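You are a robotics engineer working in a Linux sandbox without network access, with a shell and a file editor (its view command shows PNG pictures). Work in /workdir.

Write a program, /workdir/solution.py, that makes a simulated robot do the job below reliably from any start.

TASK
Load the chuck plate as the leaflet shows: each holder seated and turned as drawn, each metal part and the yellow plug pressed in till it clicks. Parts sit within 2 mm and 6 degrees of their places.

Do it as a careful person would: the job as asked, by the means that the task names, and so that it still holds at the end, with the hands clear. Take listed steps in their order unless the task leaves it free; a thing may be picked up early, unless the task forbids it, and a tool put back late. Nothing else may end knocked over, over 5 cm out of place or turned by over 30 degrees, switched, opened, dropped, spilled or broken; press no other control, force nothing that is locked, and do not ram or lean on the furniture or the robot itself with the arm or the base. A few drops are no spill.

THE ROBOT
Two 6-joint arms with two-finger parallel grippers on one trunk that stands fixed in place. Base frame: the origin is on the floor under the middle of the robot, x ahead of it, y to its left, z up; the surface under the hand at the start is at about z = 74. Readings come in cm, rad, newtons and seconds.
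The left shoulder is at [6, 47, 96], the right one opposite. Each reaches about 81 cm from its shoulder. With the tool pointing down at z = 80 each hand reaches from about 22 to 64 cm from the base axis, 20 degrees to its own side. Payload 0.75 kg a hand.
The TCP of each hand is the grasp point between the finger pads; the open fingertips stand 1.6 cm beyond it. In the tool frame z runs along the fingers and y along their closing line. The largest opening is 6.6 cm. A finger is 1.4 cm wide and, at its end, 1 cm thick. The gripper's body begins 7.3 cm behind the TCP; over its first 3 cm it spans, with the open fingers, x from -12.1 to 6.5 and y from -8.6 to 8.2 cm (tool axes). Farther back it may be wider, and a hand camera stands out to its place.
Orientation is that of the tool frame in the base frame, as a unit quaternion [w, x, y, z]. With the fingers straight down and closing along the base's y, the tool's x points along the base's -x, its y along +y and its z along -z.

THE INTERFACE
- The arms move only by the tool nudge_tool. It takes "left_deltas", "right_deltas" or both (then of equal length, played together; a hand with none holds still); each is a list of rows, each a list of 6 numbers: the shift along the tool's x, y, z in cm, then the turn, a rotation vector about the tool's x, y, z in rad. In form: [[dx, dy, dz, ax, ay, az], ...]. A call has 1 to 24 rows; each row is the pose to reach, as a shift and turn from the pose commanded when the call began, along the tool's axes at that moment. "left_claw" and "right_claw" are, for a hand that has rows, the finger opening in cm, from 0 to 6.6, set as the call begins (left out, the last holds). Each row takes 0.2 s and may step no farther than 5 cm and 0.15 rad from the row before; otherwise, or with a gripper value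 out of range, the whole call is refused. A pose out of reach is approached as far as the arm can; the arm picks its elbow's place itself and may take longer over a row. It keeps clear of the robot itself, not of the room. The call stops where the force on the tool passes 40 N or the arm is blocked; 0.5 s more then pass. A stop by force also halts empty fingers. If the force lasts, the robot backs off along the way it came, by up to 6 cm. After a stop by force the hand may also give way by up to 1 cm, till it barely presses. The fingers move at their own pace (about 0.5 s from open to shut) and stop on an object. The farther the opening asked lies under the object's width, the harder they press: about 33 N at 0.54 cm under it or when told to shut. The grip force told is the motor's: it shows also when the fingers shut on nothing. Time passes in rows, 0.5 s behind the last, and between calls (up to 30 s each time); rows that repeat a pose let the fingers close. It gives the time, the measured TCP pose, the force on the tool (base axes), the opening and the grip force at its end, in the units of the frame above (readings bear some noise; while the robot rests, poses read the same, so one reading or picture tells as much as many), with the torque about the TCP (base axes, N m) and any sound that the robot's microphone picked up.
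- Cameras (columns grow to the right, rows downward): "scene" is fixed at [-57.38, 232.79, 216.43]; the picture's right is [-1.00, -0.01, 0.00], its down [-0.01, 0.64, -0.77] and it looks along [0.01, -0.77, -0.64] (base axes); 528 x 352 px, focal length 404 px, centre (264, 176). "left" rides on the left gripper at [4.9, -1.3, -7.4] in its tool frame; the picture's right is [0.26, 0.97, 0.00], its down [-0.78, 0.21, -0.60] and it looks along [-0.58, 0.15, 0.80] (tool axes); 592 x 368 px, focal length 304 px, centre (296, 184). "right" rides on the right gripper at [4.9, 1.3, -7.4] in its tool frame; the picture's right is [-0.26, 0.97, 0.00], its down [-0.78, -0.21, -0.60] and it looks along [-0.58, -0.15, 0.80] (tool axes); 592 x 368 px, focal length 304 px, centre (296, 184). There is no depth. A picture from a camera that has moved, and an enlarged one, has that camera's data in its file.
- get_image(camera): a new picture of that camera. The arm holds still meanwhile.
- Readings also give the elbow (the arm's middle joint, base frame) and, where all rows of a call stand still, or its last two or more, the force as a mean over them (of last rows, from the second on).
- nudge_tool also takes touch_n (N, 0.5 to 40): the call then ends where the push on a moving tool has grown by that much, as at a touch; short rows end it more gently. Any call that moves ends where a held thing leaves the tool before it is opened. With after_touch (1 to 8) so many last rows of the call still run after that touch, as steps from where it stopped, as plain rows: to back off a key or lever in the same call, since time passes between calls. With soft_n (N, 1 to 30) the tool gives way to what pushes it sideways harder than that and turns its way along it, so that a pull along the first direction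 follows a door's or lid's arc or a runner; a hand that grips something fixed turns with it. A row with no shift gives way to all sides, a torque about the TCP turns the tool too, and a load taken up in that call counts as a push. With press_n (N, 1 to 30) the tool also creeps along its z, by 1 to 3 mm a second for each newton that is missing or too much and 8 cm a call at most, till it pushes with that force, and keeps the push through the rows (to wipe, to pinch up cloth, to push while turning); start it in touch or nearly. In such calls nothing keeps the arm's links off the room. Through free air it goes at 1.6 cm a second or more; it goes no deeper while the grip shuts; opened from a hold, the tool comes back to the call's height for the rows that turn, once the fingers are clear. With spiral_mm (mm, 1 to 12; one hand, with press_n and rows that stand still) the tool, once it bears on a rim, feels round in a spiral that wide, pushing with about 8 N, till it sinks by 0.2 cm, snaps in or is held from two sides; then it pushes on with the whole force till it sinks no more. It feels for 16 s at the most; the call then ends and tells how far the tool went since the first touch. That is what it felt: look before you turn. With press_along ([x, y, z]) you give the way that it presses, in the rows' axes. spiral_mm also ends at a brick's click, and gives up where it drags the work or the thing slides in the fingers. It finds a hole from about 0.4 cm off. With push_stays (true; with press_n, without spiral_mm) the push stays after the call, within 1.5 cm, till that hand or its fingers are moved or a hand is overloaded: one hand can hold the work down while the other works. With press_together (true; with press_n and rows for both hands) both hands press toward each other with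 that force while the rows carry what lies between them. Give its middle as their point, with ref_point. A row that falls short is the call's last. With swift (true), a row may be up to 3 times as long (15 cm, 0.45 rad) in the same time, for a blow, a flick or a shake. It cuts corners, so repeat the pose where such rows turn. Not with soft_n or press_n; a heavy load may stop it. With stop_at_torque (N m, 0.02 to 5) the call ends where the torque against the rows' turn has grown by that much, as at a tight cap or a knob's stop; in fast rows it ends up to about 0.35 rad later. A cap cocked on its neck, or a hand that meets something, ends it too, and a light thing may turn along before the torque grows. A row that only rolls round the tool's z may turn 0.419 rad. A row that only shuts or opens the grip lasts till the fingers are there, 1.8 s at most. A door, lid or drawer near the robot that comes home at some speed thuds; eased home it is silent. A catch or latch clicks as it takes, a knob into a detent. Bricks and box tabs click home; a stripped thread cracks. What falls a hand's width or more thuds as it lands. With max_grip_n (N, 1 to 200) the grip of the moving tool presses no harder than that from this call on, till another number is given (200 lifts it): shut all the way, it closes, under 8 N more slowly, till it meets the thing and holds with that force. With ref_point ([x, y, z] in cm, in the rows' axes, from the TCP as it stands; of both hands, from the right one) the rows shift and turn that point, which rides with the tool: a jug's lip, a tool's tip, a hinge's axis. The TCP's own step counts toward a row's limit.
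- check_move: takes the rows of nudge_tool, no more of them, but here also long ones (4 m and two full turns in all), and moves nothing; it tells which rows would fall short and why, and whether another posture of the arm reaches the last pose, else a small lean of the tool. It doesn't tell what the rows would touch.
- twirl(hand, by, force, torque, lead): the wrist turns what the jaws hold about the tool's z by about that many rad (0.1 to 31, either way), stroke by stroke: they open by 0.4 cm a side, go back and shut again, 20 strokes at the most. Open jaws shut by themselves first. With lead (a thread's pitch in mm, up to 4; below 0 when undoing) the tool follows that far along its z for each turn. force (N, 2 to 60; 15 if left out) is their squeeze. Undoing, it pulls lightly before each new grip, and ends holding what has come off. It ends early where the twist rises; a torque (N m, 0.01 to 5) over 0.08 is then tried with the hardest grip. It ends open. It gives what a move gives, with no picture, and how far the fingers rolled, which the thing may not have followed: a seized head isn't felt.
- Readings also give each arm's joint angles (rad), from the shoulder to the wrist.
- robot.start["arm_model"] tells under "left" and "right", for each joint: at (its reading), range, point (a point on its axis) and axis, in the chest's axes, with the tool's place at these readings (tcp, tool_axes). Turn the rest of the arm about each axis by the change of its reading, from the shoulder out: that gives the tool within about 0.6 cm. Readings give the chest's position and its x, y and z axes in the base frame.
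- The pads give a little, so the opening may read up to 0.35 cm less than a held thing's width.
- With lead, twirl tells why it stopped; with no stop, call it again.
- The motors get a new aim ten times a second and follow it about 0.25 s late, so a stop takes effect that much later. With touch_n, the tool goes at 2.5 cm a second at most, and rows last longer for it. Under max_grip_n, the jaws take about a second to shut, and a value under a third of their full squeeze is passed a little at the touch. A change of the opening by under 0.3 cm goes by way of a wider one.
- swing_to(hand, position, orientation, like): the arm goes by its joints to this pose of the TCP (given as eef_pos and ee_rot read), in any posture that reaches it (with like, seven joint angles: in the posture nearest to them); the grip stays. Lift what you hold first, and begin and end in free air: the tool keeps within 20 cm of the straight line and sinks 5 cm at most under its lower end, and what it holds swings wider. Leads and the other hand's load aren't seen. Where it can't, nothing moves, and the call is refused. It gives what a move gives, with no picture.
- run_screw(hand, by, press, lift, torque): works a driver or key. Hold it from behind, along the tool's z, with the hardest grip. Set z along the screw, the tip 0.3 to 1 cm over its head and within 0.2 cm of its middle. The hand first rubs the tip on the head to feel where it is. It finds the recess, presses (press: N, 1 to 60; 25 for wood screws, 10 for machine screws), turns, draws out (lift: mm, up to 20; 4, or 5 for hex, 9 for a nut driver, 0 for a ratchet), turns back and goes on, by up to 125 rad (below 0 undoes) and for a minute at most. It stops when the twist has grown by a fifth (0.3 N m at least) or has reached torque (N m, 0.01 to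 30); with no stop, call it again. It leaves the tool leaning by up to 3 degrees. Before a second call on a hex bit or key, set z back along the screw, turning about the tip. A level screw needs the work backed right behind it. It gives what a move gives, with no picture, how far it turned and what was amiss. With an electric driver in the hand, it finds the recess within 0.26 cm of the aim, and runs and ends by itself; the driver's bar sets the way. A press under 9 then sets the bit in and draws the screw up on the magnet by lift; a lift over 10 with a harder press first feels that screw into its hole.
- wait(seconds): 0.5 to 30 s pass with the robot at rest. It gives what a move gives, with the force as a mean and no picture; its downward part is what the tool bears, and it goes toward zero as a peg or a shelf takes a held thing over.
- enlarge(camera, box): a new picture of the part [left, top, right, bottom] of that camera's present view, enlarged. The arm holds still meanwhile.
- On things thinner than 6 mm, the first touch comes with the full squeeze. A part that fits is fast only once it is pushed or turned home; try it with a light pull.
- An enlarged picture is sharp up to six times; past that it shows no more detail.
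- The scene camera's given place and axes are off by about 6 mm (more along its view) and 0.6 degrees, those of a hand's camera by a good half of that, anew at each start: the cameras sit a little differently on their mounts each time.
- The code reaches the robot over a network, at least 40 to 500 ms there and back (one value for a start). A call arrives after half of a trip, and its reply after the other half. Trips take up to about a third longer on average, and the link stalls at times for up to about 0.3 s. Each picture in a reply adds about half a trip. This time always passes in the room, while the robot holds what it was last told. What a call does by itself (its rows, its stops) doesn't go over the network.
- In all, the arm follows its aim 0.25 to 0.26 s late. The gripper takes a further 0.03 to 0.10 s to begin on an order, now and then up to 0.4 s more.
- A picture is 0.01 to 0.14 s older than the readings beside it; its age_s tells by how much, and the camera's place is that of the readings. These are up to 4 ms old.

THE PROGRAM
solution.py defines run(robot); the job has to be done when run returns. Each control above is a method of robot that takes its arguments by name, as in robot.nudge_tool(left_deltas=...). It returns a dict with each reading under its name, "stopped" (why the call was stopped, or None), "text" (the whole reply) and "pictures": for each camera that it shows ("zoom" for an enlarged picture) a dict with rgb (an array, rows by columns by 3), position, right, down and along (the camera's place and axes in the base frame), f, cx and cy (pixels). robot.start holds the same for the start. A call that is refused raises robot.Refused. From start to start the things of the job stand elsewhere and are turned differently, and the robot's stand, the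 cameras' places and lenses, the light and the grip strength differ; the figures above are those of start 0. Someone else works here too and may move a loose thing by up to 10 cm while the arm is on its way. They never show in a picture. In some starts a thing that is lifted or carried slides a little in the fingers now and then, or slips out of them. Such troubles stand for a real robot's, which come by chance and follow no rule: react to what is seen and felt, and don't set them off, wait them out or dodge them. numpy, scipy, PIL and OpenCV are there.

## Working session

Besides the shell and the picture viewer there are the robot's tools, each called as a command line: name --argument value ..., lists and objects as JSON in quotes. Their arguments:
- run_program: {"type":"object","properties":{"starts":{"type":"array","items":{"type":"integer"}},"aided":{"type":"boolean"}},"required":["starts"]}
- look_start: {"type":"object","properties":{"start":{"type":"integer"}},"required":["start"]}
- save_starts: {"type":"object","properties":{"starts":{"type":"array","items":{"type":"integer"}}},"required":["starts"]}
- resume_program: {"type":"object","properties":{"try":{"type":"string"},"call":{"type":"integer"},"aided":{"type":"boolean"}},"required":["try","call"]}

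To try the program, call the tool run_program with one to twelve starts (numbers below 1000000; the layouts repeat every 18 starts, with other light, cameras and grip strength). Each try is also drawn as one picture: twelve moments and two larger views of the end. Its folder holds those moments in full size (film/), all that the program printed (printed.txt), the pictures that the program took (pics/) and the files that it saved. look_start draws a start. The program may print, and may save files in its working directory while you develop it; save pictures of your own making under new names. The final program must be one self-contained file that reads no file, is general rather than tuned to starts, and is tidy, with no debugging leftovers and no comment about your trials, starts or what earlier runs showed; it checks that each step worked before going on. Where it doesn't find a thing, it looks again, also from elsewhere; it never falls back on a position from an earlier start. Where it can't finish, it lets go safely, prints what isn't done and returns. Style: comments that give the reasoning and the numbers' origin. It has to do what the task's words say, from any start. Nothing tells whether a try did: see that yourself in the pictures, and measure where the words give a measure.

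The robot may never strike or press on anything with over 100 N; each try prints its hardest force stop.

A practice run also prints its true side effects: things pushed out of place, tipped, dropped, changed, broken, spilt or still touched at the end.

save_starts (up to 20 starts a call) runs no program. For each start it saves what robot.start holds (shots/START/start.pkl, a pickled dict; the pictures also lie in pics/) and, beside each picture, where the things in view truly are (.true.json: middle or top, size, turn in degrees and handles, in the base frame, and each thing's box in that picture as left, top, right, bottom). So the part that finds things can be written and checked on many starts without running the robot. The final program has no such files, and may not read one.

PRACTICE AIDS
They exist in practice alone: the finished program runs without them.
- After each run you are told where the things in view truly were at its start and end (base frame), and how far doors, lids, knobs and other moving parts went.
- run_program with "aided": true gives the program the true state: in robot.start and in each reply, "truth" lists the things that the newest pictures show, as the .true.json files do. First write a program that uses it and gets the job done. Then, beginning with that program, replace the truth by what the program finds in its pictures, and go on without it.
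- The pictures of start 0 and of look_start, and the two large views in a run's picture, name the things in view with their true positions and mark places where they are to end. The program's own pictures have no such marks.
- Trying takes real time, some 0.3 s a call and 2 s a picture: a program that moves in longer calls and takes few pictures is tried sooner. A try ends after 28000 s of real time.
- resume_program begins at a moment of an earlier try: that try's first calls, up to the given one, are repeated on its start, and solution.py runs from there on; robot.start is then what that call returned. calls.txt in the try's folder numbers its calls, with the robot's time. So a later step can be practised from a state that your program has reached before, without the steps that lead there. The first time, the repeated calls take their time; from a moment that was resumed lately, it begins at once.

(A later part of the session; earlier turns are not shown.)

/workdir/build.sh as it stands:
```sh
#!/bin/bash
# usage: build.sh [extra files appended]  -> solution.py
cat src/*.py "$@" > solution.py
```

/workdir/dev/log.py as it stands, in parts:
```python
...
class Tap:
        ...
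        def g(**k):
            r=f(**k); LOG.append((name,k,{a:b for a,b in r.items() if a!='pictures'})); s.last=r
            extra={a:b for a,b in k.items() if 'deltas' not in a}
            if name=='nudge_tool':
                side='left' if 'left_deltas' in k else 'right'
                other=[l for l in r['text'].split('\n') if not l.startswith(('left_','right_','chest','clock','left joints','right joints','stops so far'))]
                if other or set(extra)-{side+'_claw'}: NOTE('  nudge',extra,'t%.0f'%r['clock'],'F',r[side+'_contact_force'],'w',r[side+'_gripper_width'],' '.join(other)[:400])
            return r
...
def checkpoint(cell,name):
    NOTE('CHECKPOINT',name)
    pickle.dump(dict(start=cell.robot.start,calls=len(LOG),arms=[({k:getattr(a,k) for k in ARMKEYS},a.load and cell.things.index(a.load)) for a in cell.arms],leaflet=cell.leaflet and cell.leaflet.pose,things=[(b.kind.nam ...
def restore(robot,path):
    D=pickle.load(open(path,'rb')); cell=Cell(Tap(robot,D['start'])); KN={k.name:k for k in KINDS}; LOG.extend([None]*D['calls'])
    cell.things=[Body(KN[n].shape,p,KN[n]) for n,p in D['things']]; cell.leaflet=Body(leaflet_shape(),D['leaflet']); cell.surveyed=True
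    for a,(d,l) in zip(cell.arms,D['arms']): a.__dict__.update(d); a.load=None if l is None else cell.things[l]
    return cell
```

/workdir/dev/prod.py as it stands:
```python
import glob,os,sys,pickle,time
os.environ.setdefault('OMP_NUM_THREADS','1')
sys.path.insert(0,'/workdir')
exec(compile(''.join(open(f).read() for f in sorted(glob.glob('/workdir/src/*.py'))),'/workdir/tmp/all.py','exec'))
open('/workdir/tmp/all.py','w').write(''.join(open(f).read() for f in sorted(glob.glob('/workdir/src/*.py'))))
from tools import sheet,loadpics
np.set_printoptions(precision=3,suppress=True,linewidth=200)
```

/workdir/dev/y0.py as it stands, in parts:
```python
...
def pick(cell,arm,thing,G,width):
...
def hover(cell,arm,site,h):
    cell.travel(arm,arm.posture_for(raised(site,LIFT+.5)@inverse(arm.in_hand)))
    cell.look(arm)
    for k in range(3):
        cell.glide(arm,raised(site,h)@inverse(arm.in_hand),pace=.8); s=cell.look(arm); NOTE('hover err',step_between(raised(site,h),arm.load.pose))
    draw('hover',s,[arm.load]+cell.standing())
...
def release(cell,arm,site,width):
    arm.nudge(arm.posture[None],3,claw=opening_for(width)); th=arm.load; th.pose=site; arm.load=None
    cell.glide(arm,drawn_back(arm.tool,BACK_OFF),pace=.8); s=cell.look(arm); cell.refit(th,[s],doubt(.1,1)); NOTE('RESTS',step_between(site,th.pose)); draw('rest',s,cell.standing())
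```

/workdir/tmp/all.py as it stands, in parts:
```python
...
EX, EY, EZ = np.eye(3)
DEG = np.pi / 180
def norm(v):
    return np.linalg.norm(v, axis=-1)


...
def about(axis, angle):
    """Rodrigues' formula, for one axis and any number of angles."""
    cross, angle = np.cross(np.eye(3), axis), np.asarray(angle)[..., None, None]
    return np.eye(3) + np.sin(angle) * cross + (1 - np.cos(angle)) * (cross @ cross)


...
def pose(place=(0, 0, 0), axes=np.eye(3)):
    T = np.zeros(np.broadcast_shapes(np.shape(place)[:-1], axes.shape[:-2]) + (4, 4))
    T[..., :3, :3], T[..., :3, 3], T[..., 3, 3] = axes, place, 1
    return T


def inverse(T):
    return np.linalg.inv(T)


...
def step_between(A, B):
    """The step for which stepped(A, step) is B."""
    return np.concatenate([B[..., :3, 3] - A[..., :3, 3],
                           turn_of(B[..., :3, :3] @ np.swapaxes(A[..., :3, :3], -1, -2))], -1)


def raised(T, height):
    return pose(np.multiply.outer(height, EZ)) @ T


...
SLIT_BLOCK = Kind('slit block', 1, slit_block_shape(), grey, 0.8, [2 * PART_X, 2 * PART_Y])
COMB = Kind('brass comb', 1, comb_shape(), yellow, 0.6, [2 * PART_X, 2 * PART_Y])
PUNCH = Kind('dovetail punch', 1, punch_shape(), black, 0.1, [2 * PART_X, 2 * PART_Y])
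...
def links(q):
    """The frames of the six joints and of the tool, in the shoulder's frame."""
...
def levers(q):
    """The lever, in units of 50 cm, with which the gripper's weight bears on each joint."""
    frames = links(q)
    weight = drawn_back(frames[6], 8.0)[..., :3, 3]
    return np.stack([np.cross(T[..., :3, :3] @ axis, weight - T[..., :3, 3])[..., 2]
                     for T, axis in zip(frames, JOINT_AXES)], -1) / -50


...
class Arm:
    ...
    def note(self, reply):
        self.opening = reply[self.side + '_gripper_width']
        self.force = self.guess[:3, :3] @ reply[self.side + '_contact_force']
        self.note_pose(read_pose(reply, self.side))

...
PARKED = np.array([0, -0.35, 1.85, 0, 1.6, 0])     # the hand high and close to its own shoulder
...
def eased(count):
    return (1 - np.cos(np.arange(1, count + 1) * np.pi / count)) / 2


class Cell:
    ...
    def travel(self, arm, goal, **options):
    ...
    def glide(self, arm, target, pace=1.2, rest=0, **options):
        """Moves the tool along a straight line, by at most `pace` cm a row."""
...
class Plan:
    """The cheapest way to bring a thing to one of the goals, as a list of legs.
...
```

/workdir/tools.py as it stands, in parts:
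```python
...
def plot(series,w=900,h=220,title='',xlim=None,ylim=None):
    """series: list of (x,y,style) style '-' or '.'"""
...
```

```bash
cd /workdir; sed -n '/def plot/,$p' tools.py; python3 - <<'E'
import sys; sys.path.insert(0,'/workdir/dev')
from prod import *
np.set_printoptions(precision=2,suppress=True,linewidth=200)
O=pickle.load(open('runs/015_start1/loops.pkl','rb'))
print([i for i,o in enumerate(O) if 'stopped in' in o[6]])
print(O[0][6])
for side in ('right','left'):
  for j in range(6):
    o=[x for x in O if x[0]==side and x[1]==j]
    c=np.array([x[2] for x in o]); q=np.array([x[3] for x in o])
    print(side,j,'q%.2f'%q[0,j],'step %.2f'%((c[1,j]-c[0,j])/DEG),'moved',' '.join('%.2f'%v for v in np.diff(q[:,j])/DEG),'| others',np.ptp(q,axis=0)/DEG)
E
```

```text
def plot(series,w=900,h=220,title='',xlim=None,ylim=None):
    """series: list of (x,y,style) style '-' or '.'"""
    im=np.full((h,w,3),255,np.uint8); X=np.concatenate([s[0] for s in series]); Y=np.concatenate([s[1] for s in series])
    x0,x1=xlim or (np.nanmin(X),np.nanmax(X)); y0,y1=ylim or (np.nanmin(Y),np.nanmax(Y)); x1+=1e-9; y1+=1e-9
    f=lambda x,y:(int(40+(x-x0)/(x1-x0)*(w-50)),int(h-18-(y-y0)/(y1-y0)*(h-28)))
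    def tk(a,b):
        s=10**np.floor(np.log10((b-a)/3)); s*=1 if (b-a)/s<8 else 2 if (b-a)/s<16 else 5; return np.arange(np.ceil(a/s)*s,b,s)
    for y in tk(y0,y1): cv2.line(im,f(x0,y),f(x1,y),(215,)*3 if abs(y)>1e-9 else (120,)*3); cv2.putText(im,'%.3g'%round(y,6),(0,f(x0,y)[1]+4),0,0.35,(0,0,0))
    for x in tk(x0,x1): cv2.line(im,f(x,y0),f(x,y1),(215,)*3); cv2.putText(im,'%.3g'%round(x,6),(f(x,y0)[0]-8,h-4),0,0.35,(0,0,0))
    for (x,y,st),c in zip(series,[(200,0,0),(0,0,220),(0,150,0),(150,0,150),(0,150,200),(0,0,0)]*3):
        P=[f(a,b) for a,b in zip(x,y) if np.isfinite(a+b)]
        for p in P: cv2.circle(im,p,2,c,-1)
        if st=='-':
            for a,b in zip(P,P[1:]): cv2.line(im,a,b,c)
    cv2.putText(im,title,(50,14),0,0.45,(0,0,0)); return im
[31]
clock: 259.0
left_eef_pos: [38.68, 24.88, 96.75]
left_ee_rot: [-0.163, 0.27, 0.878, -0.36]
left_contact_force: [-8.7, 2.5, 0.1]
left_mean force: [-8.98, 2.44, -0.03]
left_moment: [0.14, -0.05, -0.04]
left_gripper_width: 6.61
left_grip_force: 0.0
left_joint angles: [0.26, 0.358, 0.0, 1.607, 0.705, 1.607, -0.473]
left_elbow: [21.29, 43.17, 122.19]
right_eef_pos: [36.57, 8.98, 93.37]
right_ee_rot: [0.187, -0.676, 0.686, 0.194]
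right_contact_force: [11.1, 17.6, -14.6]
right_mean force: [11.95, 17.59, -14.34]
right_moment: [0.21, -0.05, -0.07]
right_gripper_width: 4.86
right_grip_force: 24.2
right_joint angles: [0.979, 0.766, 0.0, 0.906, 0.351, 1.033, -0.693]
right_elbow: [19.97, -26.04, 113.37]
right joints allow a turn about the tool's z of: [3.665, -2.269]
chest position: [0.02, -0.0, 96.0]
chest axes: [[1.0, 0.0, -0.0001], [0.0, 1.0, 0.0], [0.0001, 0.0, 1.0]]
right 0 q0.98 step 0.11 moved -0.00 0.16 0.11 -0.03 0.01 0.02 -0.04 -0.24 -0.15 -0.02 0.02 0.02 -0.06 0.01 0.04 -0.02 -0.01 0.09 -0.06 | others [0.46 1.27 1.03 0.53 1.05 0.64]
right 1 q0.75 step 0.61 moved -0.02 -0.01 0.47 0.07 -0.03 -0.09 0.09 -0.10 -0.16 0.00 0.01 0.60 0.61 0.90 0.11 0.40 0.58 0.01 0.15 | others [0.21 3.62 1.1  0.89 0.73 1.  ]
right 2 q0.90 step 0.24 moved 0.18 0.03 -0.33 0.10 -0.07 -0.39 0.15 -0.37 -0.37 -0.01 -0.43 0.17 0.77 0.27 -0.21 0.14 -0.11 0.23 -0.17 | others [0.07 0.25 1.72 0.47 1.09 0.63]
right 3 q0.34 step 0.13 moved 0.13 0.20 -0.01 0.00 -0.00 0.15 -0.42 0.01 0.01 -0.24 0.01 0.00 0.03 -0.00 -0.06 0.00 0.67 0.06 0.00 | others [0.07 0.26 1.21 0.73 1.17 0.59]
right 4 q1.04 step 0.15 moved 1.03 0.06 0.05 -0.20 0.10 -0.07 -0.03 -0.02 -0.44 0.19 0.05 0.02 -0.22 -0.03 -0.12 0.17 -0.01 0.31 0.08 | others [0.05 0.22 1.2  0.47 1.14 0.55]
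right 5 q-0.68 step 0.11 moved 0.19 0.07 0.01 -0.13 0.14 -0.01 -0.28 -0.02 -0.12 -0.42 -0.15 -0.05 0.00 0.40 0.01 0.01 0.00 -0.01 0.09 | others [0.08 0.15 0.51 0.46 0.81 1.06]
left 0 q0.01 step 0.11 moved 0.00 0.00 0.07 0.14 -0.09 0.02 -0.29 -0.38 -0.09 -0.00 -0.00 0.00 0.00 0.00 0.09 0.44 0.09 0.00 0.00 | others [0.83 0.36 0.53 0.38 0.18 0.39]
left 1 q-0.36 step 0.26 moved -0.00 0.09 0.47 0.02 -0.02 -0.32 -0.01 -0.51 -0.21 -0.27 -0.23 -0.01 -0.07 0.00 0.35 0.14 0.49 0.04 -0.01 | others [0.4  1.67 0.26 0.37 0.59 0.29]
left 2 q1.85 step 0.24 moved 0.08 0.56 0.06 -0.03 0.02 -0.02 -0.06 -0.28 -0.40 -0.34 -0.37 0.05 0.09 0.26 0.40 0.09 0.30 0.02 -0.03 | others [0.19 0.22 1.48 0.13 0.31 0.24]
left 3 q0.08 step 0.13 moved 0.35 0.00 -0.00 0.01 0.00 -0.00 -0.23 0.00 0.00 0.00 -0.58 0.00 0.23 0.00 0.00 0.00 0.57 0.12 -0.24 | others [0.3  0.13 0.27 0.93 0.17 0.2 ]
left 4 q1.57 step 0.15 moved 0.00 -0.02 0.50 0.02 0.02 0.02 -0.65 0.00 -0.00 0.00 -0.35 -0.00 0.02 0.00 -0.01 0.59 -0.09 0.11 -0.11 | others [0.09 0.12 0.15 0.23 1.01 0.15]
left 5 q-0.05 step 0.11 moved -0.00 0.24 0.00 -0.00 0.00 -0.07 0.00 0.02 -0.24 0.00 -0.12 0.00 0.00 0.00 0.00 0.00 0.47 0.02 0.00 | others [0.07 0.16 0.21 0.02 0.09 0.5 ]
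```

```bash
cd /workdir; python3 - <<'E'
import sys; sys.path.insert(0,'/workdir/dev')
from prod import *
from tools import plot
O=pickle.load(open('runs/015_start1/loops.pkl','rb'))
cols=[]
for side in ('right','left'):
    o=[x for x in O if x[0]==side]; c=np.array([x[2] for x in o]); q=np.array([x[3] for x in o]); t=np.arange(len(o))
    cols.append(np.vstack([plot([(t,(c[:,j]-c[0,j])/DEG,'-'),(t,(q[:,j]-c[0,j])/DEG,'-')],w=750,h=150,title=f'{side} {j}') for j in range(6)]))
cv2.imwrite('tmp/a.png',np.hstack(cols))
E
```

```text
(no output)
```

View /workdir/tmp/a.png

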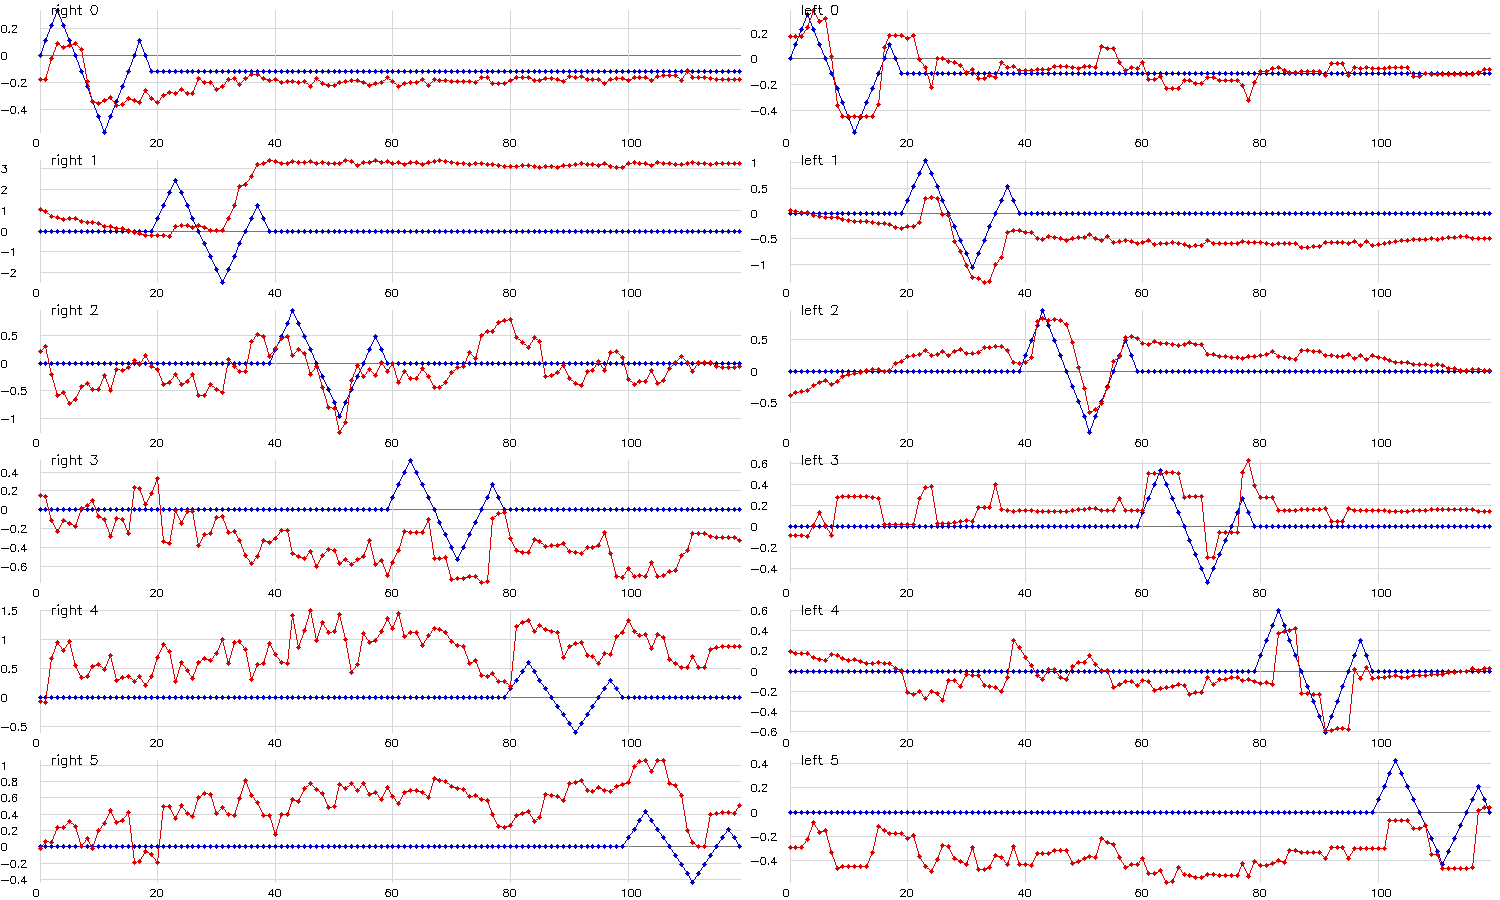

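```bash
cd /workdir; python3 - <<'E'
import sys; sys.path.insert(0,'/workdir/dev')
from prod import *
from tools import plot
O=pickle.load(open('runs/015_start1/loops.pkl','rb'))
cols=[]
for side in ('right','left'):
    o=[x for x in O if x[0]==side]; c=np.array([x[2] for x in o]); q=np.array([x[3] for x in o]); t=np.arange(len(o)); F=np.array([x[4] for x in o]); M=np.array([x[5] for x in o])
    R=about(EZ,c[0,0]); Tc,Tq=links(c)[6],links(q)[6]; d=step_between(Tc[0],Tq); dc=step_between(Tc[0],Tc)
    P=lambda A,n:plot([(t,A[:,k],'-') for k in range(3)],w=750,h=190,title=side+' '+n+' radial blue, tangential red, z green')
    cols.append(np.vstack([P(dc[:,:3]@R,'cmd cm'),P((d[:,:3]-d[60,:3])@R,'pos cm'),P(d[:,3:]@R/DEG,'rot deg'),P(F@R,'F'),P(M@R,'M')]))
cv2.imwrite('tmp/a.png',np.hstack(cols))
E
```

```text
(no output)
```

View /workdir/tmp/a.png

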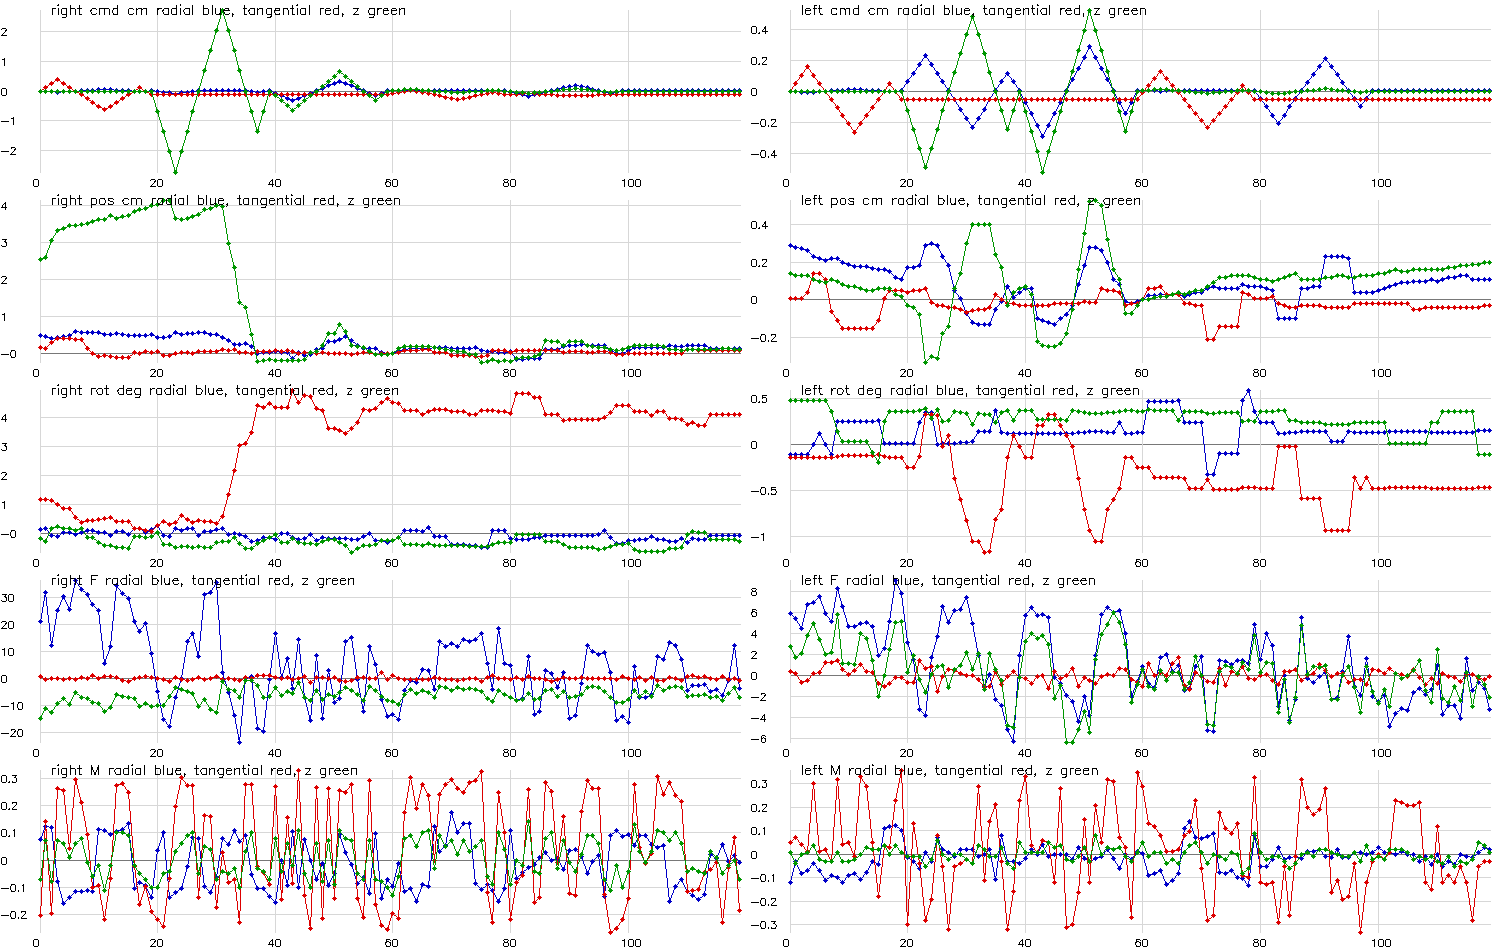

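```bash
cd /workdir; cat > dev/y2.py <<'E'
def run(robot):
    cell=restore(robot,'/workdir/runs/014_start1/cp_part.pkl'); L,R=cell.arms; arm=R
    cell.travel(L,PARKED); cell.glide(R,raised(R.tool,4))
    cmd=arm.q+arm.lead
    def go(d,n):
        nonlocal cmd
        d=np.array([0,d[0],d[1],0,d[2],0])*DEG
        T=links(cmd+np.outer(np.arange(n+1)/n,d))[6]; rows=step_between(pose(),inverse(T[0])@T[1:]).tolist(); q0=arm.q
        r=robot.nudge_tool(right_deltas=rows); cmd=cmd+d; arm.note(r); F=about(EZ,-arm.q[0])@r['right_contact_force']
        print('d',d[[1,2,4]]/DEG,n,'moved',(arm.q-q0)[[1,2,4]]/DEG,'lag',(cmd-arm.q)[[1,2,4]]/DEG,'q',arm.q[1:3],'F',F[[0,2]].round(0),'STOP' if r['stopped'] else '')
        if r['stopped']: cmd=arm.q.copy()
    for k in range(6): go([-2,-1,0],3)
    for k in range(3): go([0,0,0],10)
    for k in range(5): go([2,1,0],3)
    go([-8,-4,0],8); go([8,4,0],8); go([-8,-4,0],3); go([8,4,0],8)
    go([-10,10,0],10); go([-10,10,0],10)
    for k in range(4): go([2,0,0],3)
    for k in range(4): go([-2,0,0],3)
E
./build.sh dev/log.py dev/y0.py dev/y2.py
```

```text
(no output)
```

resume_program --try "014_start1" --call 105

```text
start 1: the program ran to its end; ended at 303 s after 30 calls; force stops 7, the hardest at 40 N; side effects: load plate is still touched; load punch is still touched; picture: runs/016_start1/film.png
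truly, at the start (base frame, cm): sprung holder middle [57.8, 14.2, 79.0], turned -4.0 degrees; sprung holder middle [58.9, 5.7, 79.0], turned 56.0 degrees; sprung holder middle [60.6, 28.7, 79.0], turned -107.0 degrees; slit block middle [61.2, -21.1, 79.1], turned 143.0 degrees; brass comb middle [52.2, -21.5, 78.3], turned -108.0 degrees; dovetail punch middle [47.0, -5.7, 78.8], turned 74.0 degrees; blanking plug middle [33.8, -31.4, 76.0], turned -38.0 degrees; chuck plate middle [35.7, 5.0, 77.9], turned -90.0 degrees; chuck kit board middle [42.0, 3.0, 76.9], turned -90.0 degrees
truly, at the end (base frame, cm): sprung holder middle [57.8, 14.2, 79.0], turned -4.0 degrees; sprung holder middle [58.9, 5.7, 79.0], turned 56.0 degrees; sprung holder middle [36.5, 9.6, 80.8], turned -90.0 degrees; slit block middle [61.2, -21.1, 79.1], turned 143.0 degrees; brass comb middle [52.2, -21.5, 78.3], turned -108.0 degrees; dovetail punch middle [35.9, 5.4, 84.7], turned 90.0 degrees; blanking plug middle [33.8, -31.4, 76.0], turned -38.0 degrees; chuck plate middle [35.7, 5.0, 77.9], turned -90.0 degrees; chuck kit board middle [42.0, 3.0, 76.9], turned -90.0 degrees; chuck plate leaflet middle [78.4, -3.8, 87.3], turned -94.0 degrees
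.76 0.86] F [ -5. -10.] 
d [-2. -1.  0.] 3 moved [-0.06 -0.29 -0.31] lag [-3.96 -0.81 -0.21] q [0.76 0.86] F [ 25. -15.] 
d [-2. -1.  0.] 3 moved [-0.01 -0.31  0.18] lag [-5.95 -1.51 -0.38] q [0.76 0.85] F [-1. -3.] STOP
d [-2. -1.  0.] 3 moved [-0.02 -0.36  0.2 ] lag [-1.98 -0.64 -0.2 ] q [0.76 0.84] F [15. -8.] 
d [-2. -1.  0.] 3 moved [-0.05 -0.38 -0.04] lag [-3.93 -1.26 -0.16] q [0.76 0.84] F [ 31. -12.] 
d [0. 0. 0.] 10 moved [ 0.09 -0.45  0.23] lag [-4.02 -0.81 -0.39] q [0.76 0.83] F [ 30. -14.] 
d [0. 0. 0.] 10 moved [-0.25  0.18 -0.16] lag [-3.77 -1.   -0.23] q [0.76 0.83] F [ 31. -12.] 
d [0. 0. 0.] 10 moved [-0.16  0.08 -0.14] lag [-3.61 -1.07 -0.08] q [0.75 0.83] F [ 30. -12.] 
d [2. 1. 0.] 3 moved [ 0.07  0.39 -0.24] lag [-1.68 -0.46  0.16] q [0.76 0.84] F [21. -4.] 
d [2. 1. 0.] 3 moved [0.66 0.4  0.14] lag [-0.34  0.14  0.02] q [0.77 0.85] F [-3. -3.] 
d [2. 1. 0.] 3 moved [ 1.4   1.74 -0.24] lag [ 0.26 -0.6   0.26] q [0.79 0.88] F [ 2. -1.] 
d [2. 1. 0.] 3 moved [1.24 0.96 0.12] lag [ 1.02 -0.56  0.14] q [0.81 0.9 ] F [-8.  3.] 
d [2. 1. 0.] 3 moved [ 0.36  0.21 -1.35] lag [2.65 0.23 1.49] q [0.82 0.9 ] F [-3. 15.] 
d [-8. -4.  0.] 8 moved [ 0.05 -2.7   1.37] lag [-5.39 -1.07  0.12] q [0.82 0.85] F [-0. -3.] STOP
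d [8. 4. 0.] 8 moved [ 3.73  1.2  -1.23] lag [4.27 2.8  1.23] q [0.89 0.87] F [19. 34.] 
d [-8. -4.  0.] 3 moved [-0.22  0.38 -0.28] lag [-3.51 -1.58  1.51] q [0.88 0.88] F [-9. -0.] STOP
d [8. 4. 0.] 8 moved [ 0.19 -0.25  0.12] lag [ 7.81  4.25 -0.12] q [0.88 0.88] F [-8.  1.] STOP
d [-10.  10.   0.] 10 moved [-7.11 10.09 -0.04] lag [-2.89 -0.09  0.04] q [0.76 1.05] F [ 33. -12.] 
d [-10.  10.   0.] 10 moved [-0.11  1.67  0.04] lag [-12.78   8.24  -0.01] q [0.76 1.08] F [-16.  -5.] STOP
d [2. 0. 0.] 3 moved [ 0.42 -0.65  0.32] lag [ 1.58  0.65 -0.32] q [0.77 1.07] F [-21.   9.] 
d [2. 0. 0.] 3 moved [ 2.8   0.48 -0.78] lag [0.77 0.18 0.46] q [0.81 1.08] F [-10.   2.] 
d [2. 0. 0.] 3 moved [ 1.67 -0.66  0.9 ] lag [ 1.11  0.84 -0.44] q [0.84 1.07] F [-20.  12.] 
d [2. 0. 0.] 3 moved [ 0.28 -0.54  0.46] lag [ 2.82  1.38 -0.89] q [0.85 1.06] F [-25.  27.] 
d [-2.  0.  0.] 3 moved [ 0.   -0.08  0.18] lag [ 0.82  1.46 -1.08] q [0.85 1.06] F [-22.  11.] 
d [-2.  0.  0.] 3 moved [-0.   -0.08  0.05] lag [-1.18  1.54 -1.13] q [0.85 1.05] F [2. 1.] 
d [-2.  0.  0.] 3 moved [-0.2   0.44 -0.78] lag [-2.98  1.09 -0.35] q [0.85 1.06] F [ 30. -14.] 
d [-2.  0.  0.] 3 moved [-0.18  0.48 -0.43] lag [-4.8   0.61  0.08] q [0.84 1.07] F [-2. -0.] STOP
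```

```bash
cd /workdir; cat > dev/y3.py <<'E'
class Rig:
    def __init__(s,robot,arm): s.r=robot; s.a=arm; s.cmd=arm.q+arm.lead; s.out=[]
    def path(s,qs,tag='',show=True,**k):
        qs=np.array(qs); T=links(np.vstack([s.cmd,qs]))[6]; q0=s.a.q
        r=s.r.nudge_tool(**{s.a.side+'_deltas':step_between(pose(),inverse(T[0])@T[1:]).tolist()},**k); d=qs[-1]-s.cmd; s.cmd=qs[-1].copy(); s.a.note(r); s.F=about(EZ,-s.a.q[0])@r[s.a.side+'_contact_force']
        s.moved=(s.a.q-q0)/DEG; s.lag=(s.cmd-s.a.q)/DEG; s.stop=bool(r['stopped'])
        if show: print(tag,'d',(d[[1,2]]/DEG).round(1),len(qs),'mv',s.moved[[1,2]].round(1),'lag',s.lag[[1,2,4]].round(1),'q',s.a.q[1:3],'F',s.F[[0,2]].round(0),'STOP' if s.stop else '',file=FLOG)
        if s.stop: s.cmd=s.a.q.copy()
        return r
    def by(s,d,n,tag='',show=True,**k): return s.path(s.cmd+np.outer(np.arange(1,n+1)/n,np.array([0,d[0],d[1],0,d[2] if len(d)>2 else 0,0])*DEG),tag,show,**k)
    def to(s,q,n=16,tag='to',show=True): return s.path(s.cmd+np.outer(eased(n),q-s.cmd),tag,show)
E
cat > dev/y2.py <<'E'
def run(robot):
    cell=restore(robot,'/workdir/runs/014_start1/cp_part.pkl'); L,R=cell.arms
    cell.travel(L,PARKED); cell.glide(R,raised(R.tool,4)); g=Rig(robot,R)
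    q=g.cmd.copy(); q[0]=0.3; q[3]=0; g.to(q,20)
    w,x,y,z=Rotation.from_matrix(about(EY,np.pi)).as_quat()[[3,0,1,2]]
    r=robot.swing_to(hand='right',position=[36,-38,104],orientation=[w,x,y,z]); R.note(r); g.cmd=R.q.copy(); print('swing',r['text'][-200:],R.q,file=FLOG)
    for q2,e in ((0,1.6),(.2,1.4),(.35,1.25),(.5,1.1),(.6,1.0),(.7,.9)):
        g.to(np.array([.3,q2,e,0,np.pi-q2-e,0]),show=False); print('--',q2,e,'lever',levers(R.q)[1],'r',norm(links(R.q)[6][:2,3]),'lag',g.lag,'F',g.F,file=FLOG)
        n=0
        for k in range(9):
            g.by([-1,0],2)
            n+=g.moved[1]<-.5
            if g.stop or n==2: break
    r=robot.swing_to(hand='right',position=[36,-38,104],orientation=[w,x,y,z]); R.note(r); print('swing',r['text'][-200:],R.q,file=FLOG)
E
./build.sh dev/log.py dev/y0.py dev/y3.py dev/y2.py
```

```text
(no output)
```

resume_program --try "014_start1" --call 105

```text
start 1: the program ran to its end; ended at 308 s after 33 calls; force stops 5, the hardest at 40 N; side effects: load punch is still touched; picture: runs/017_start1/film.png
truly, at the start (base frame, cm): sprung holder middle [57.8, 14.2, 79.0], turned -4.0 degrees; sprung holder middle [58.9, 5.7, 79.0], turned 56.0 degrees; sprung holder middle [60.6, 28.7, 79.0], turned -107.0 degrees; slit block middle [61.2, -21.1, 79.1], turned 143.0 degrees; brass comb middle [52.2, -21.5, 78.3], turned -108.0 degrees; dovetail punch middle [47.0, -5.7, 78.8], turned 74.0 degrees; blanking plug middle [33.8, -31.4, 76.0], turned -38.0 degrees; chuck plate middle [35.7, 5.0, 77.9], turned -90.0 degrees; chuck kit board middle [42.0, 3.0, 76.9], turned -90.0 degrees
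truly, at the end (base frame, cm): sprung holder middle [57.8, 14.2, 79.0], turned -4.0 degrees; sprung holder middle [58.9, 5.7, 79.0], turned 56.0 degrees; sprung holder middle [36.5, 9.5, 80.8], turned -90.0 degrees; slit block middle [61.2, -21.1, 79.1], turned 143.0 degrees; brass comb middle [52.2, -21.5, 78.3], turned -108.0 degrees; dovetail punch middle [36.6, -38.1, 102.3], turned -2.0 degrees; blanking plug middle [33.8, -31.4, 76.0], turned -38.0 degrees; blue parts case middle [34.0, -46.0, 74.8], turned -8.0 degrees; red parts case middle [48.0, -45.5, 74.8], turned 7.0 degrees; brown mailer left inner wall middle [38.1, -57.6, 74.1], turned to 0.0 degrees (shut 90.0, open 0.0); brown mailer left wall top middle [38.1, -60.7, 74.1], turned to 0.0 degrees (shut 90.0, open 0.0); brown mailer left outer wall middle [38.1, -64.0, 74.1], turned to -0.0 degrees (shut 90.0, open 0.0); brown mailer left front ear middle [30.1, -65.0, 74.1], turned to -0.0 degrees (shut 90.0, open 0.0); brown mailer left back ear middle [46.1, -64.9, 74.1], turned to 0.0 degrees (shut 90.0, open 0.0); brown mailer left lid wing middle [54.3, -65.9, 74.1], turned to 0.0 degrees (shut 90.0, open 0.0)
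truly, parts that move: brown mailer left inner wall turns from 90 (shut) to 0 (open) degrees: 0 at the start, 0 to 0 on the way, 0 at the end; brown mailer left lid wing turns from 90 (shut) to 0 (open) degrees: 0 at the start, 0 to 0 on the way, 0 at the end; brown mailer left outer wall turns from 90 (shut) to 0 (open) degrees: -0 at the start, -0 to -0 on the way, -0 at the end; brown mailer left front ear turns from 90 (shut) to 0 (open) degrees: -0 at the start, -0 to -0 on the way, -0 at the end; brown mailer left wall top turns from 90 (shut) to 0 (open) degrees: 0 at the start, 0 to 0 on the way, 0 at the end; brown mailer left back ear turns from 90 (shut) to 0 (open) degrees: 0 at the start, 0 to 0 on the way, 0 at the end
```

```bash
cd /workdir; grep -v "^#\|^chest\|^right_\|^left_" runs/017_start1/trace.txt | cut -c1-200
```

```text
to d [0. 0.] 20 mv [-0.1 -0.5] lag [-1.   0.1 -0.6] q [0.76 0.91] F [-9. -4.] STOP
swing 0001, 1.0]]
stops so far: 2, the hardest at 40 N
stopped (right hand): the force on the tool passed its limit at 40 N (the readings are from after the stop); the commanded pose is now the measured one [ 0.68  0.76  1.01  0.18  1.07 -0.59]
-- 0 1.6 lever 1.1298739023102835 r 58.160194291284824 lag [-20.45 -43.9   30.84  -9.4   24.37  30.22] F [-17.31   0.97  -3.4 ]
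 d [-1.  0.] 2 mv [ 0.1 -0. ] lag [-1.1  0.   0.6] q [0.77 1.06] F [-3. -8.] 
 d [-1.  0.] 2 mv [ 0.  -0.3] lag [-2.1  0.3  0.6] q [0.77 1.06] F [ 24. -10.] 
 d [-1.  0.] 2 mv [-0.1  0.2] lag [-3.   0.1  0.7] q [0.77 1.06] F [ 37. -14.] 
 d [-1.  0.] 2 mv [-0.   0.1] lag [-4.  -0.   0.8] q [0.77 1.06] F [ 1. -2.] STOP
-- 0.2 1.4 lever 1.096969900661319 r 55.69372136964812 lag [-18.59 -32.47  16.35  -7.98  21.61  25.92] F [-15.4    0.01  -4.4 ]
 d [-1.  0.] 2 mv [-0.  -0.2] lag [-1.   0.2  0.4] q [0.77 1.11] F [ 9. -6.] 
 d [-1.  0.] 2 mv [-0.  -0.1] lag [-2.   0.3  0.3] q [0.77 1.11] F [ 20. -10.] 
 d [-1.  0.] 2 mv [-0.5 -0. ] lag [-2.5  0.3  0.1] q [0.76 1.11] F [ 17. -12.] 
 d [-1.  0.] 2 mv [-1.2  0. ] lag [-2.3  0.2  0.3] q [0.74 1.11] F [ 16. -12.] 
-- 0.35 1.25 lever 0.926099853502081 r 46.23424380261885 lag [ 0.12 -1.32 -0.94 -1.23  1.74  1.09] F [19.79  0.41 -4.  ]
 d [-1.  0.] 2 mv [-1.1  0.3] lag [-1.2 -1.2  1.3] q [0.35 1.27] F [14. -7.] 
 d [-1.  0.] 2 mv [-1.1  0.1] lag [-1.1 -1.3  1.5] q [0.33 1.27] F [20. -3.] 
-- 0.5 1.1 lever 0.9878169464243284 r 49.41469113532938 lag [ 0.39  0.55 -1.33 -1.14  0.94  0.86] F [-14.99  -0.17  -8.3 ]
 d [-1.  0.] 2 mv [ 0.1 -0.5] lag [-0.5 -0.8  1. ] q [0.49 1.11] F [10. -5.] 
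 d [-1.  0.] 2 mv [-0.1 -0. ] lag [-1.5 -0.8  0.9] q [0.49 1.11] F [22. -4.] 
 d [-1.  0.] 2 mv [-0.8  0.2] lag [-1.7 -1.   0.9] q [0.48 1.12] F [12. -9.] 
 d [-1.  0.] 2 mv [-0.9 -0.1] lag [-1.8 -0.9  0.9] q [0.46 1.12] F [13. -8.] 
-- 0.6 1.0 lever 1.0351973704313322 r 51.802042430776794 lag [ 0.37  0.35 -1.11 -1.23  1.05  0.84] F [-18.95  -0.12  -9.4 ]
 d [-1.  0.] 2 mv [ 0.1 -0.7] lag [-0.8 -0.4  0.6] q [0.6  1.01] F [-11. -11.] 
 d [-1.  0.] 2 mv [-0.2  0.5] lag [-1.5 -1.   1.2] q [0.59 1.02] F [27. -4.] 
 d [-1.  0.] 2 mv [-0.7  0.1] lag [-1.8 -1.1  1.2] q [0.58 1.02] F [ 10. -11.] 
 d [-1.  0.] 2 mv [-1.4 -0.1] lag [-1.4 -1.   1. ] q [0.55 1.02] F [23. -4.] 
-- 0.7 0.9 lever 1.0772209194385243 r 53.916784956078374 lag [ 0.23  0.24 -0.86 -1.1   1.01  0.7 ] F [-21.11  -0.67  -9.2 ]
 d [-1.  0.] 2 mv [ 0.  -0.6] lag [-0.8 -0.2  0.8] q [0.7 0.9] F [10. -2.] 
 d [-1.  0.] 2 mv [0. 0.] lag [-1.8 -0.3  0.7] q [0.7  0.91] F [14. -8.] 
 d [-1.  0.] 2 mv [-0.5 -0. ] lag [-2.3 -0.3  0.7] q [0.69 0.9 ] F [ 15. -10.] 
 d [-1.  0.] 2 mv [-1.  0.] lag [-2.3 -0.3  0.7] q [0.67 0.91] F [  7. -12.] 
swing 1.489, 0.286]
stops so far: 5, the hardest at 40 N [ 0.29 -0.12  1.81  0.    1.49  0.28]
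```

```bash
cd /workdir; grep CHECKPOINT runs/011_start1/trace.txt; sed -n 45,49p runs/011_start1/calls.txt
cat > dev/y2.py <<'E'
def weigh(g,tag):
    Fs=[]
    for k in range(3):
        for s in (-1,1): g.by([3*s,3*s,-6*s],6,show=False); r=g.r.wait(seconds=.5); Fs.append(about(EZ,-g.a.q[0])@r[g.a.side+'_contact_force'])
    Fs=np.array(Fs); print('WEIGH',tag,'up',Fs[0::2].mean(0),'down',Fs[1::2].mean(0),'mean',Fs.mean(0),'lag',g.lag,file=FLOG)
def run(robot):
    cell=restore(robot,'/workdir/runs/011_start1/cp_survey.pkl'); L,R=cell.arms; P=np.array([.3,0,1.57,0,1.57,0])
    cell.travel(L,PARKED); cell.travel(R,P); weigh(Rig(robot,R),'empty')
    for kind in (COMB,PUNCH,SLIT_BLOCK):
        th=[b for b in cell.things if b.kind is kind][0]; home=th.pose.copy(); p=Plan(cell,th,[home],direct=True); k=np.argmin(np.where(p.tested[0],p.costs[0],np.inf)[len(kind.grasps):])
        pick(cell,R,th,kind.grasps[k],kind.widths[k]); cell.travel(R,P); checkpoint(cell,kind.name[-4:]); g=Rig(robot,R); weigh(g,kind.name)
        for w in (1.57,.9):
            for q2 in np.arange(.45,1.06,.07):
                g.to(np.array([.3,q2,1.5-q2,0,w,0]),12,show=False); tot=0
                for n in range(4):
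                    g.by([-1,-.5],2,show=False); tot+=g.moved[1]
                    if g.stop or tot<-1: break
                print(kind.name,'w',w,'q',R.q[[1,2,4]],'lever %.3f r %.1f'%(levers(R.q)[1],norm(links(R.q)[6][:2,3])),'steps',n+1,'moved %.1f lag %.1f'%(tot,g.lag[1]),g.F,g.stop,file=FLOG)
                if tot>-.5: break
            g.by([1,6,20],12,'escape'); g.to(P,20)
        R.lead[:]=0; hover(cell,R,home,1); cell.glide(R,raised(home,-.2)@inverse(R.in_hand),pace=.4); release(cell,R,home,kind.widths[k])
E
./build.sh dev/log.py dev/y0.py dev/y3.py dev/y2.py
```

```text
#46 CHECKPOINT survey
#70 CHECKPOINT hover2
45 141.7 s nudge_tool
46 141.7 s get_image
47 175.7 s nudge_tool
48 179.5 s nudge_tool
49 183.9 s nudge_tool
```

resume_program --try "011_start1" --call 47

```text
start 1: the program crashed; ended at 179 s after 2 calls; force stops 0; side effects: none; picture: runs/018_start1/film.png
truly, at the start (base frame, cm): sprung holder middle [57.8, 14.2, 79.0], turned -4.0 degrees; sprung holder middle [58.9, 5.7, 79.0], turned 56.0 degrees; sprung holder middle [60.6, 28.7, 79.0], turned -107.0 degrees; slit block middle [61.2, -21.1, 79.1], turned 143.0 degrees; brass comb middle [52.2, -21.5, 78.3], turned -108.0 degrees; dovetail punch middle [47.0, -5.7, 78.8], turned 74.0 degrees; blanking plug middle [33.8, -31.4, 76.0], turned -38.0 degrees; chuck plate middle [35.7, 5.0, 77.9], turned -90.0 degrees; chuck kit board middle [42.0, 3.0, 76.9], turned -90.0 degrees
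truly, at the end (base frame, cm): sprung holder middle [57.8, 14.2, 79.0], turned -4.0 degrees; sprung holder middle [58.9, 5.7, 79.0], turned 56.0 degrees; sprung holder middle [60.6, 28.7, 79.0], turned -107.0 degrees; slit block middle [61.2, -21.1, 79.1], turned 143.0 degrees; brass comb middle [52.2, -21.5, 78.3], turned -108.0 degrees; dovetail punch middle [47.0, -5.7, 78.8], turned 74.0 degrees; blanking plug middle [33.8, -31.4, 76.0], turned -38.0 degrees; blue parts case middle [34.0, -46.0, 74.8], turned -8.0 degrees; brown mailer left inner wall middle [38.1, -57.6, 74.1], turned to 0.0 degrees (shut 90.0, open 0.0); red parts case middle [48.0, -45.5, 74.8], turned 7.0 degrees; brown mailer left wall top middle [38.1, -60.7, 74.1], turned to 0.0 degrees (shut 90.0, open 0.0); brown mailer left front ear middle [30.1, -65.0, 74.1], turned to -0.0 degrees (shut 90.0, open 0.0); brown mailer left outer wall middle [38.1, -64.0, 74.1], turned to -0.0 degrees (shut 90.0, open 0.0); brown mailer left back ear middle [46.1, -64.9, 74.1], turned to 0.0 degrees (shut 90.0, open 0.0)
truly, parts that move: brown mailer left inner wall turns from 90 (shut) to 0 (open) degrees: 0 at the start, 0 to 0 on the way, 0 at the end; brown mailer left wall top turns from 90 (shut) to 0 (open) degrees: 0 at the start, 0 to 0 on the way, 0 at the end; brown mailer left outer wall turns from 90 (shut) to 0 (open) degrees: -0 at the start, -0 to -0 on the way, -0 at the end; brown mailer left front ear turns from 90 (shut) to 0 (open) degrees: -0 at the start, -0 to -0 on the way, -0 at the end; brown mailer left back ear turns from 90 (shut) to 0 (open) degrees: 0 at the start, 0 to 0 on the way, 0 at the end; brown mailer left lid wing turns from 90 (shut) to 0 (open) degrees: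 0 at the start, 0 to 0 on the way, 0 at the end
Traceback (most recent call last):
  File "solution.py", line 1588, in run
    cell.travel(L,PARKED); cell.travel(R,P); weigh(Rig(robot,R),'empty')
                           ~~~~~~~~~~~^^^^^
  File "solution.py", line 1151, in travel
    reply = self.follow(arm, a + np.outer(eased(int(count) + 2), b - a), **options)
  File "solution.py", line 1116, in follow
    reply = arm.nudge(part, rest * (part is parts[-1]), **options)
  File "solution.py", line 625, in nudge
    reply = self.robot.nudge_tool(**options)
  File "solution.py", line 1507, in g
    r=f(**k); LOG.append((name,k,{a:b for a,b in r.items() if a!='pictures'})); s.last=r
Refused: row 1 steps farther than a row can; nothing moved
```

```bash
cd /workdir; grep -v " reg \|refit\|nudge {}\|^chest\|^right_\|^left_" runs/018_start1/trace.txt | cut -c1-170
```

```text
(no output)
```

resume_program --try "011_start1" --call 46

```text
start 1: the program crashed; ended at 299 s after 104 calls; force stops 6, the hardest at 40 N; side effects: load punch is still touched; picture: runs/019_start1/film.png
truly, at the start (base frame, cm): sprung holder middle [57.8, 14.2, 79.0], turned -4.0 degrees; sprung holder middle [58.9, 5.7, 79.0], turned 56.0 degrees; sprung holder middle [60.6, 28.7, 79.0], turned -107.0 degrees; slit block middle [61.2, -21.1, 79.1], turned 143.0 degrees; brass comb middle [52.2, -21.5, 78.3], turned -108.0 degrees; dovetail punch middle [47.0, -5.7, 78.8], turned 74.0 degrees; blanking plug middle [33.8, -31.4, 76.0], turned -38.0 degrees; chuck plate middle [35.7, 5.0, 77.9], turned -90.0 degrees; chuck kit board middle [42.0, 3.0, 76.9], turned -90.0 degrees
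truly, at the end (base frame, cm): sprung holder middle [57.8, 14.2, 79.0], turned -4.0 degrees; sprung holder middle [58.9, 5.7, 79.0], turned 56.0 degrees; sprung holder middle [60.6, 28.7, 79.0], turned -107.0 degrees; slit block middle [61.2, -21.1, 79.1], turned 143.0 degrees; brass comb middle [52.4, -21.8, 78.3], turned -107.0 degrees; dovetail punch middle [46.2, -10.3, 79.0], turned 89.0 degrees; blanking plug middle [33.8, -31.4, 76.0], turned -38.0 degrees; chuck kit board middle [42.0, 3.0, 76.9], turned -90.0 degrees; chuck plate middle [35.7, 5.0, 77.9], turned -90.0 degrees; chuck plate leaflet middle [78.4, -3.8, 87.3], turned -94.0 degrees; red parts case middle [48.0, -45.5, 74.8], turned 7.0 degrees
truly, parts that move: brown mailer left inner wall turns from 90 (shut) to 0 (open) degrees: 0 at the start, 0 to 0 on the way, 0 at the end; brown mailer left wall top turns from 90 (shut) to 0 (open) degrees: 0 at the start, 0 to 0 on the way, 0 at the end; brown mailer left outer wall turns from 90 (shut) to 0 (open) degrees: -0 at the start, -0 to -0 on the way, -0 at the end; brown mailer left front ear turns from 90 (shut) to 0 (open) degrees: -0 at the start, -0 to -0 on the way, -0 at the end; brown mailer left back ear turns from 90 (shut) to 0 (open) degrees: 0 at the start, 0 to 0 on the way, 0 at the end; brown mailer left lid wing turns from 90 (shut) to 0 (open) degrees: 0 at the start, 0 to 0 on the way, 0 at the end
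Traceback (most recent call last):
  File "solution.py", line 1591, in run
    pick(cell,R,th,kind.grasps[k],kind.widths[k]); cell.travel(R,P); checkpoint(cell,kind.name[-4:]); g=Rig(robot,R); weigh(g,kind.name)
                                                   ~~~~~~~~~~~^^^^^
  File "solution.py", line 1153, in travel
    raise Stuck(f'the {arm.side} arm was stopped on its way: {reply["stopped"]}')
<run_path>.Stuck: the right arm was stopped on its way: stopped in row 8 (right hand): the force on the tool passed its limit at 40 N (the readings are from after the stop); the commanded pose is now the measured one
```

```bash
cd /workdir; grep -v " reg \|refit\|nudge {}\|^chest\|^right_\|^left_\|tool err\|hover err\|right_claw" runs/019_start1/trace.txt | cut -c1-170
```

```text
WEIGH empty up [ 2.33 -0.12 -5.  ] down [0.04 0.13 4.33] mean [ 1.18  0.   -0.33] lag [ 0.23  1.49 -0.51 -0.29  0.01 -0.07]
#48 PICK brass comb right 2.55 lean 0.56
#56 closed 2.55
#57 lifted 2.55 [  6.34   4.3  -13.64]
#58 in hand [-0.42 0.07 -1.75|0.7 -1.4 0.5]
#59 CHECKPOINT comb
WEIGH brass comb up [  2.95   0.08 -11.3 ] down [-0.67 -0.04 -1.53] mean [ 1.14  0.02 -6.42] lag [ 0.34  1.83 -0.28 -0.28  0.04  0.64]
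brass comb w 1.57 q [0.41 1.03 1.58] lever 0.973 r 49.6 steps 3 moved -1.0 lag -0.7 [10.34  0.29 -8.1 ] False
brass comb w 1.57 q [0.47 0.96 1.57] lever 1.005 r 51.4 steps 4 moved -1.7 lag -0.9 [  8.     0.17 -10.7 ] False
brass comb w 1.57 q [0.53 0.9  1.57] lever 1.036 r 53.0 steps 4 moved -1.8 lag -0.7 [  6.68  -0.05 -10.8 ] False
brass comb w 1.57 q [0.61 0.8  1.58] lever 1.070 r 54.7 steps 4 moved -1.7 lag -1.2 [16.28  0.25 -5.  ] False
brass comb w 1.57 q [0.7  0.73 1.58] lever 1.104 r 56.2 steps 4 moved -0.7 lag -2.5 [ 3.88  0.38 -1.5 ] True
brass comb w 1.57 q [0.8  0.67 1.58] lever 1.133 r 57.3 steps 3 moved -0.1 lag -3.3 [-1.1   0.86 -2.6 ] True
escape d [1. 6.] 12 mv [1.3 5.6] lag [-0.3  0.4  0.5] q [0.83 0.77] F [ 3. -4.] 
to d [-47.1  45.3] 20 mv [-46.4  46.1] lag [-1.  -0.4  0.2] q [0.02 1.58] F [15. -2.] 
brass comb w 0.9 q [0.42 1.04 0.91] lever 1.118 r 61.5 steps 4 moved -1.5 lag -2.3 [  6.3   -0.26 -11.9 ] False
brass comb w 0.9 q [0.52 0.98 0.9 ] lever 1.160 r 63.4 steps 4 moved -0.1 lag -3.8 [32.19 -0.82 -9.4 ] False
escape d [1. 6.] 12 mv [0.  0.1] lag [-2.8  4.  17.2] q [0.52 0.98] F [-1. -2.] STOP
to d [-29.6  33.8] 20 mv [-0.   5.5] lag [-29.6  28.3  31.3] q [0.52 1.08] F [-17.  -8.] STOP
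#72 RESTS [0.16 -0.25 0.14|-0.5 0.2 -0.3]
#72 PICK dovetail punch right 4.90 lean 9.91
#81 closed 4.89
#82 lifted 4.89 [ 2.93  2.96 -1.72]
#83 in hand [0.02 0.04 -0.03|0.1 0.1 0.0]
```

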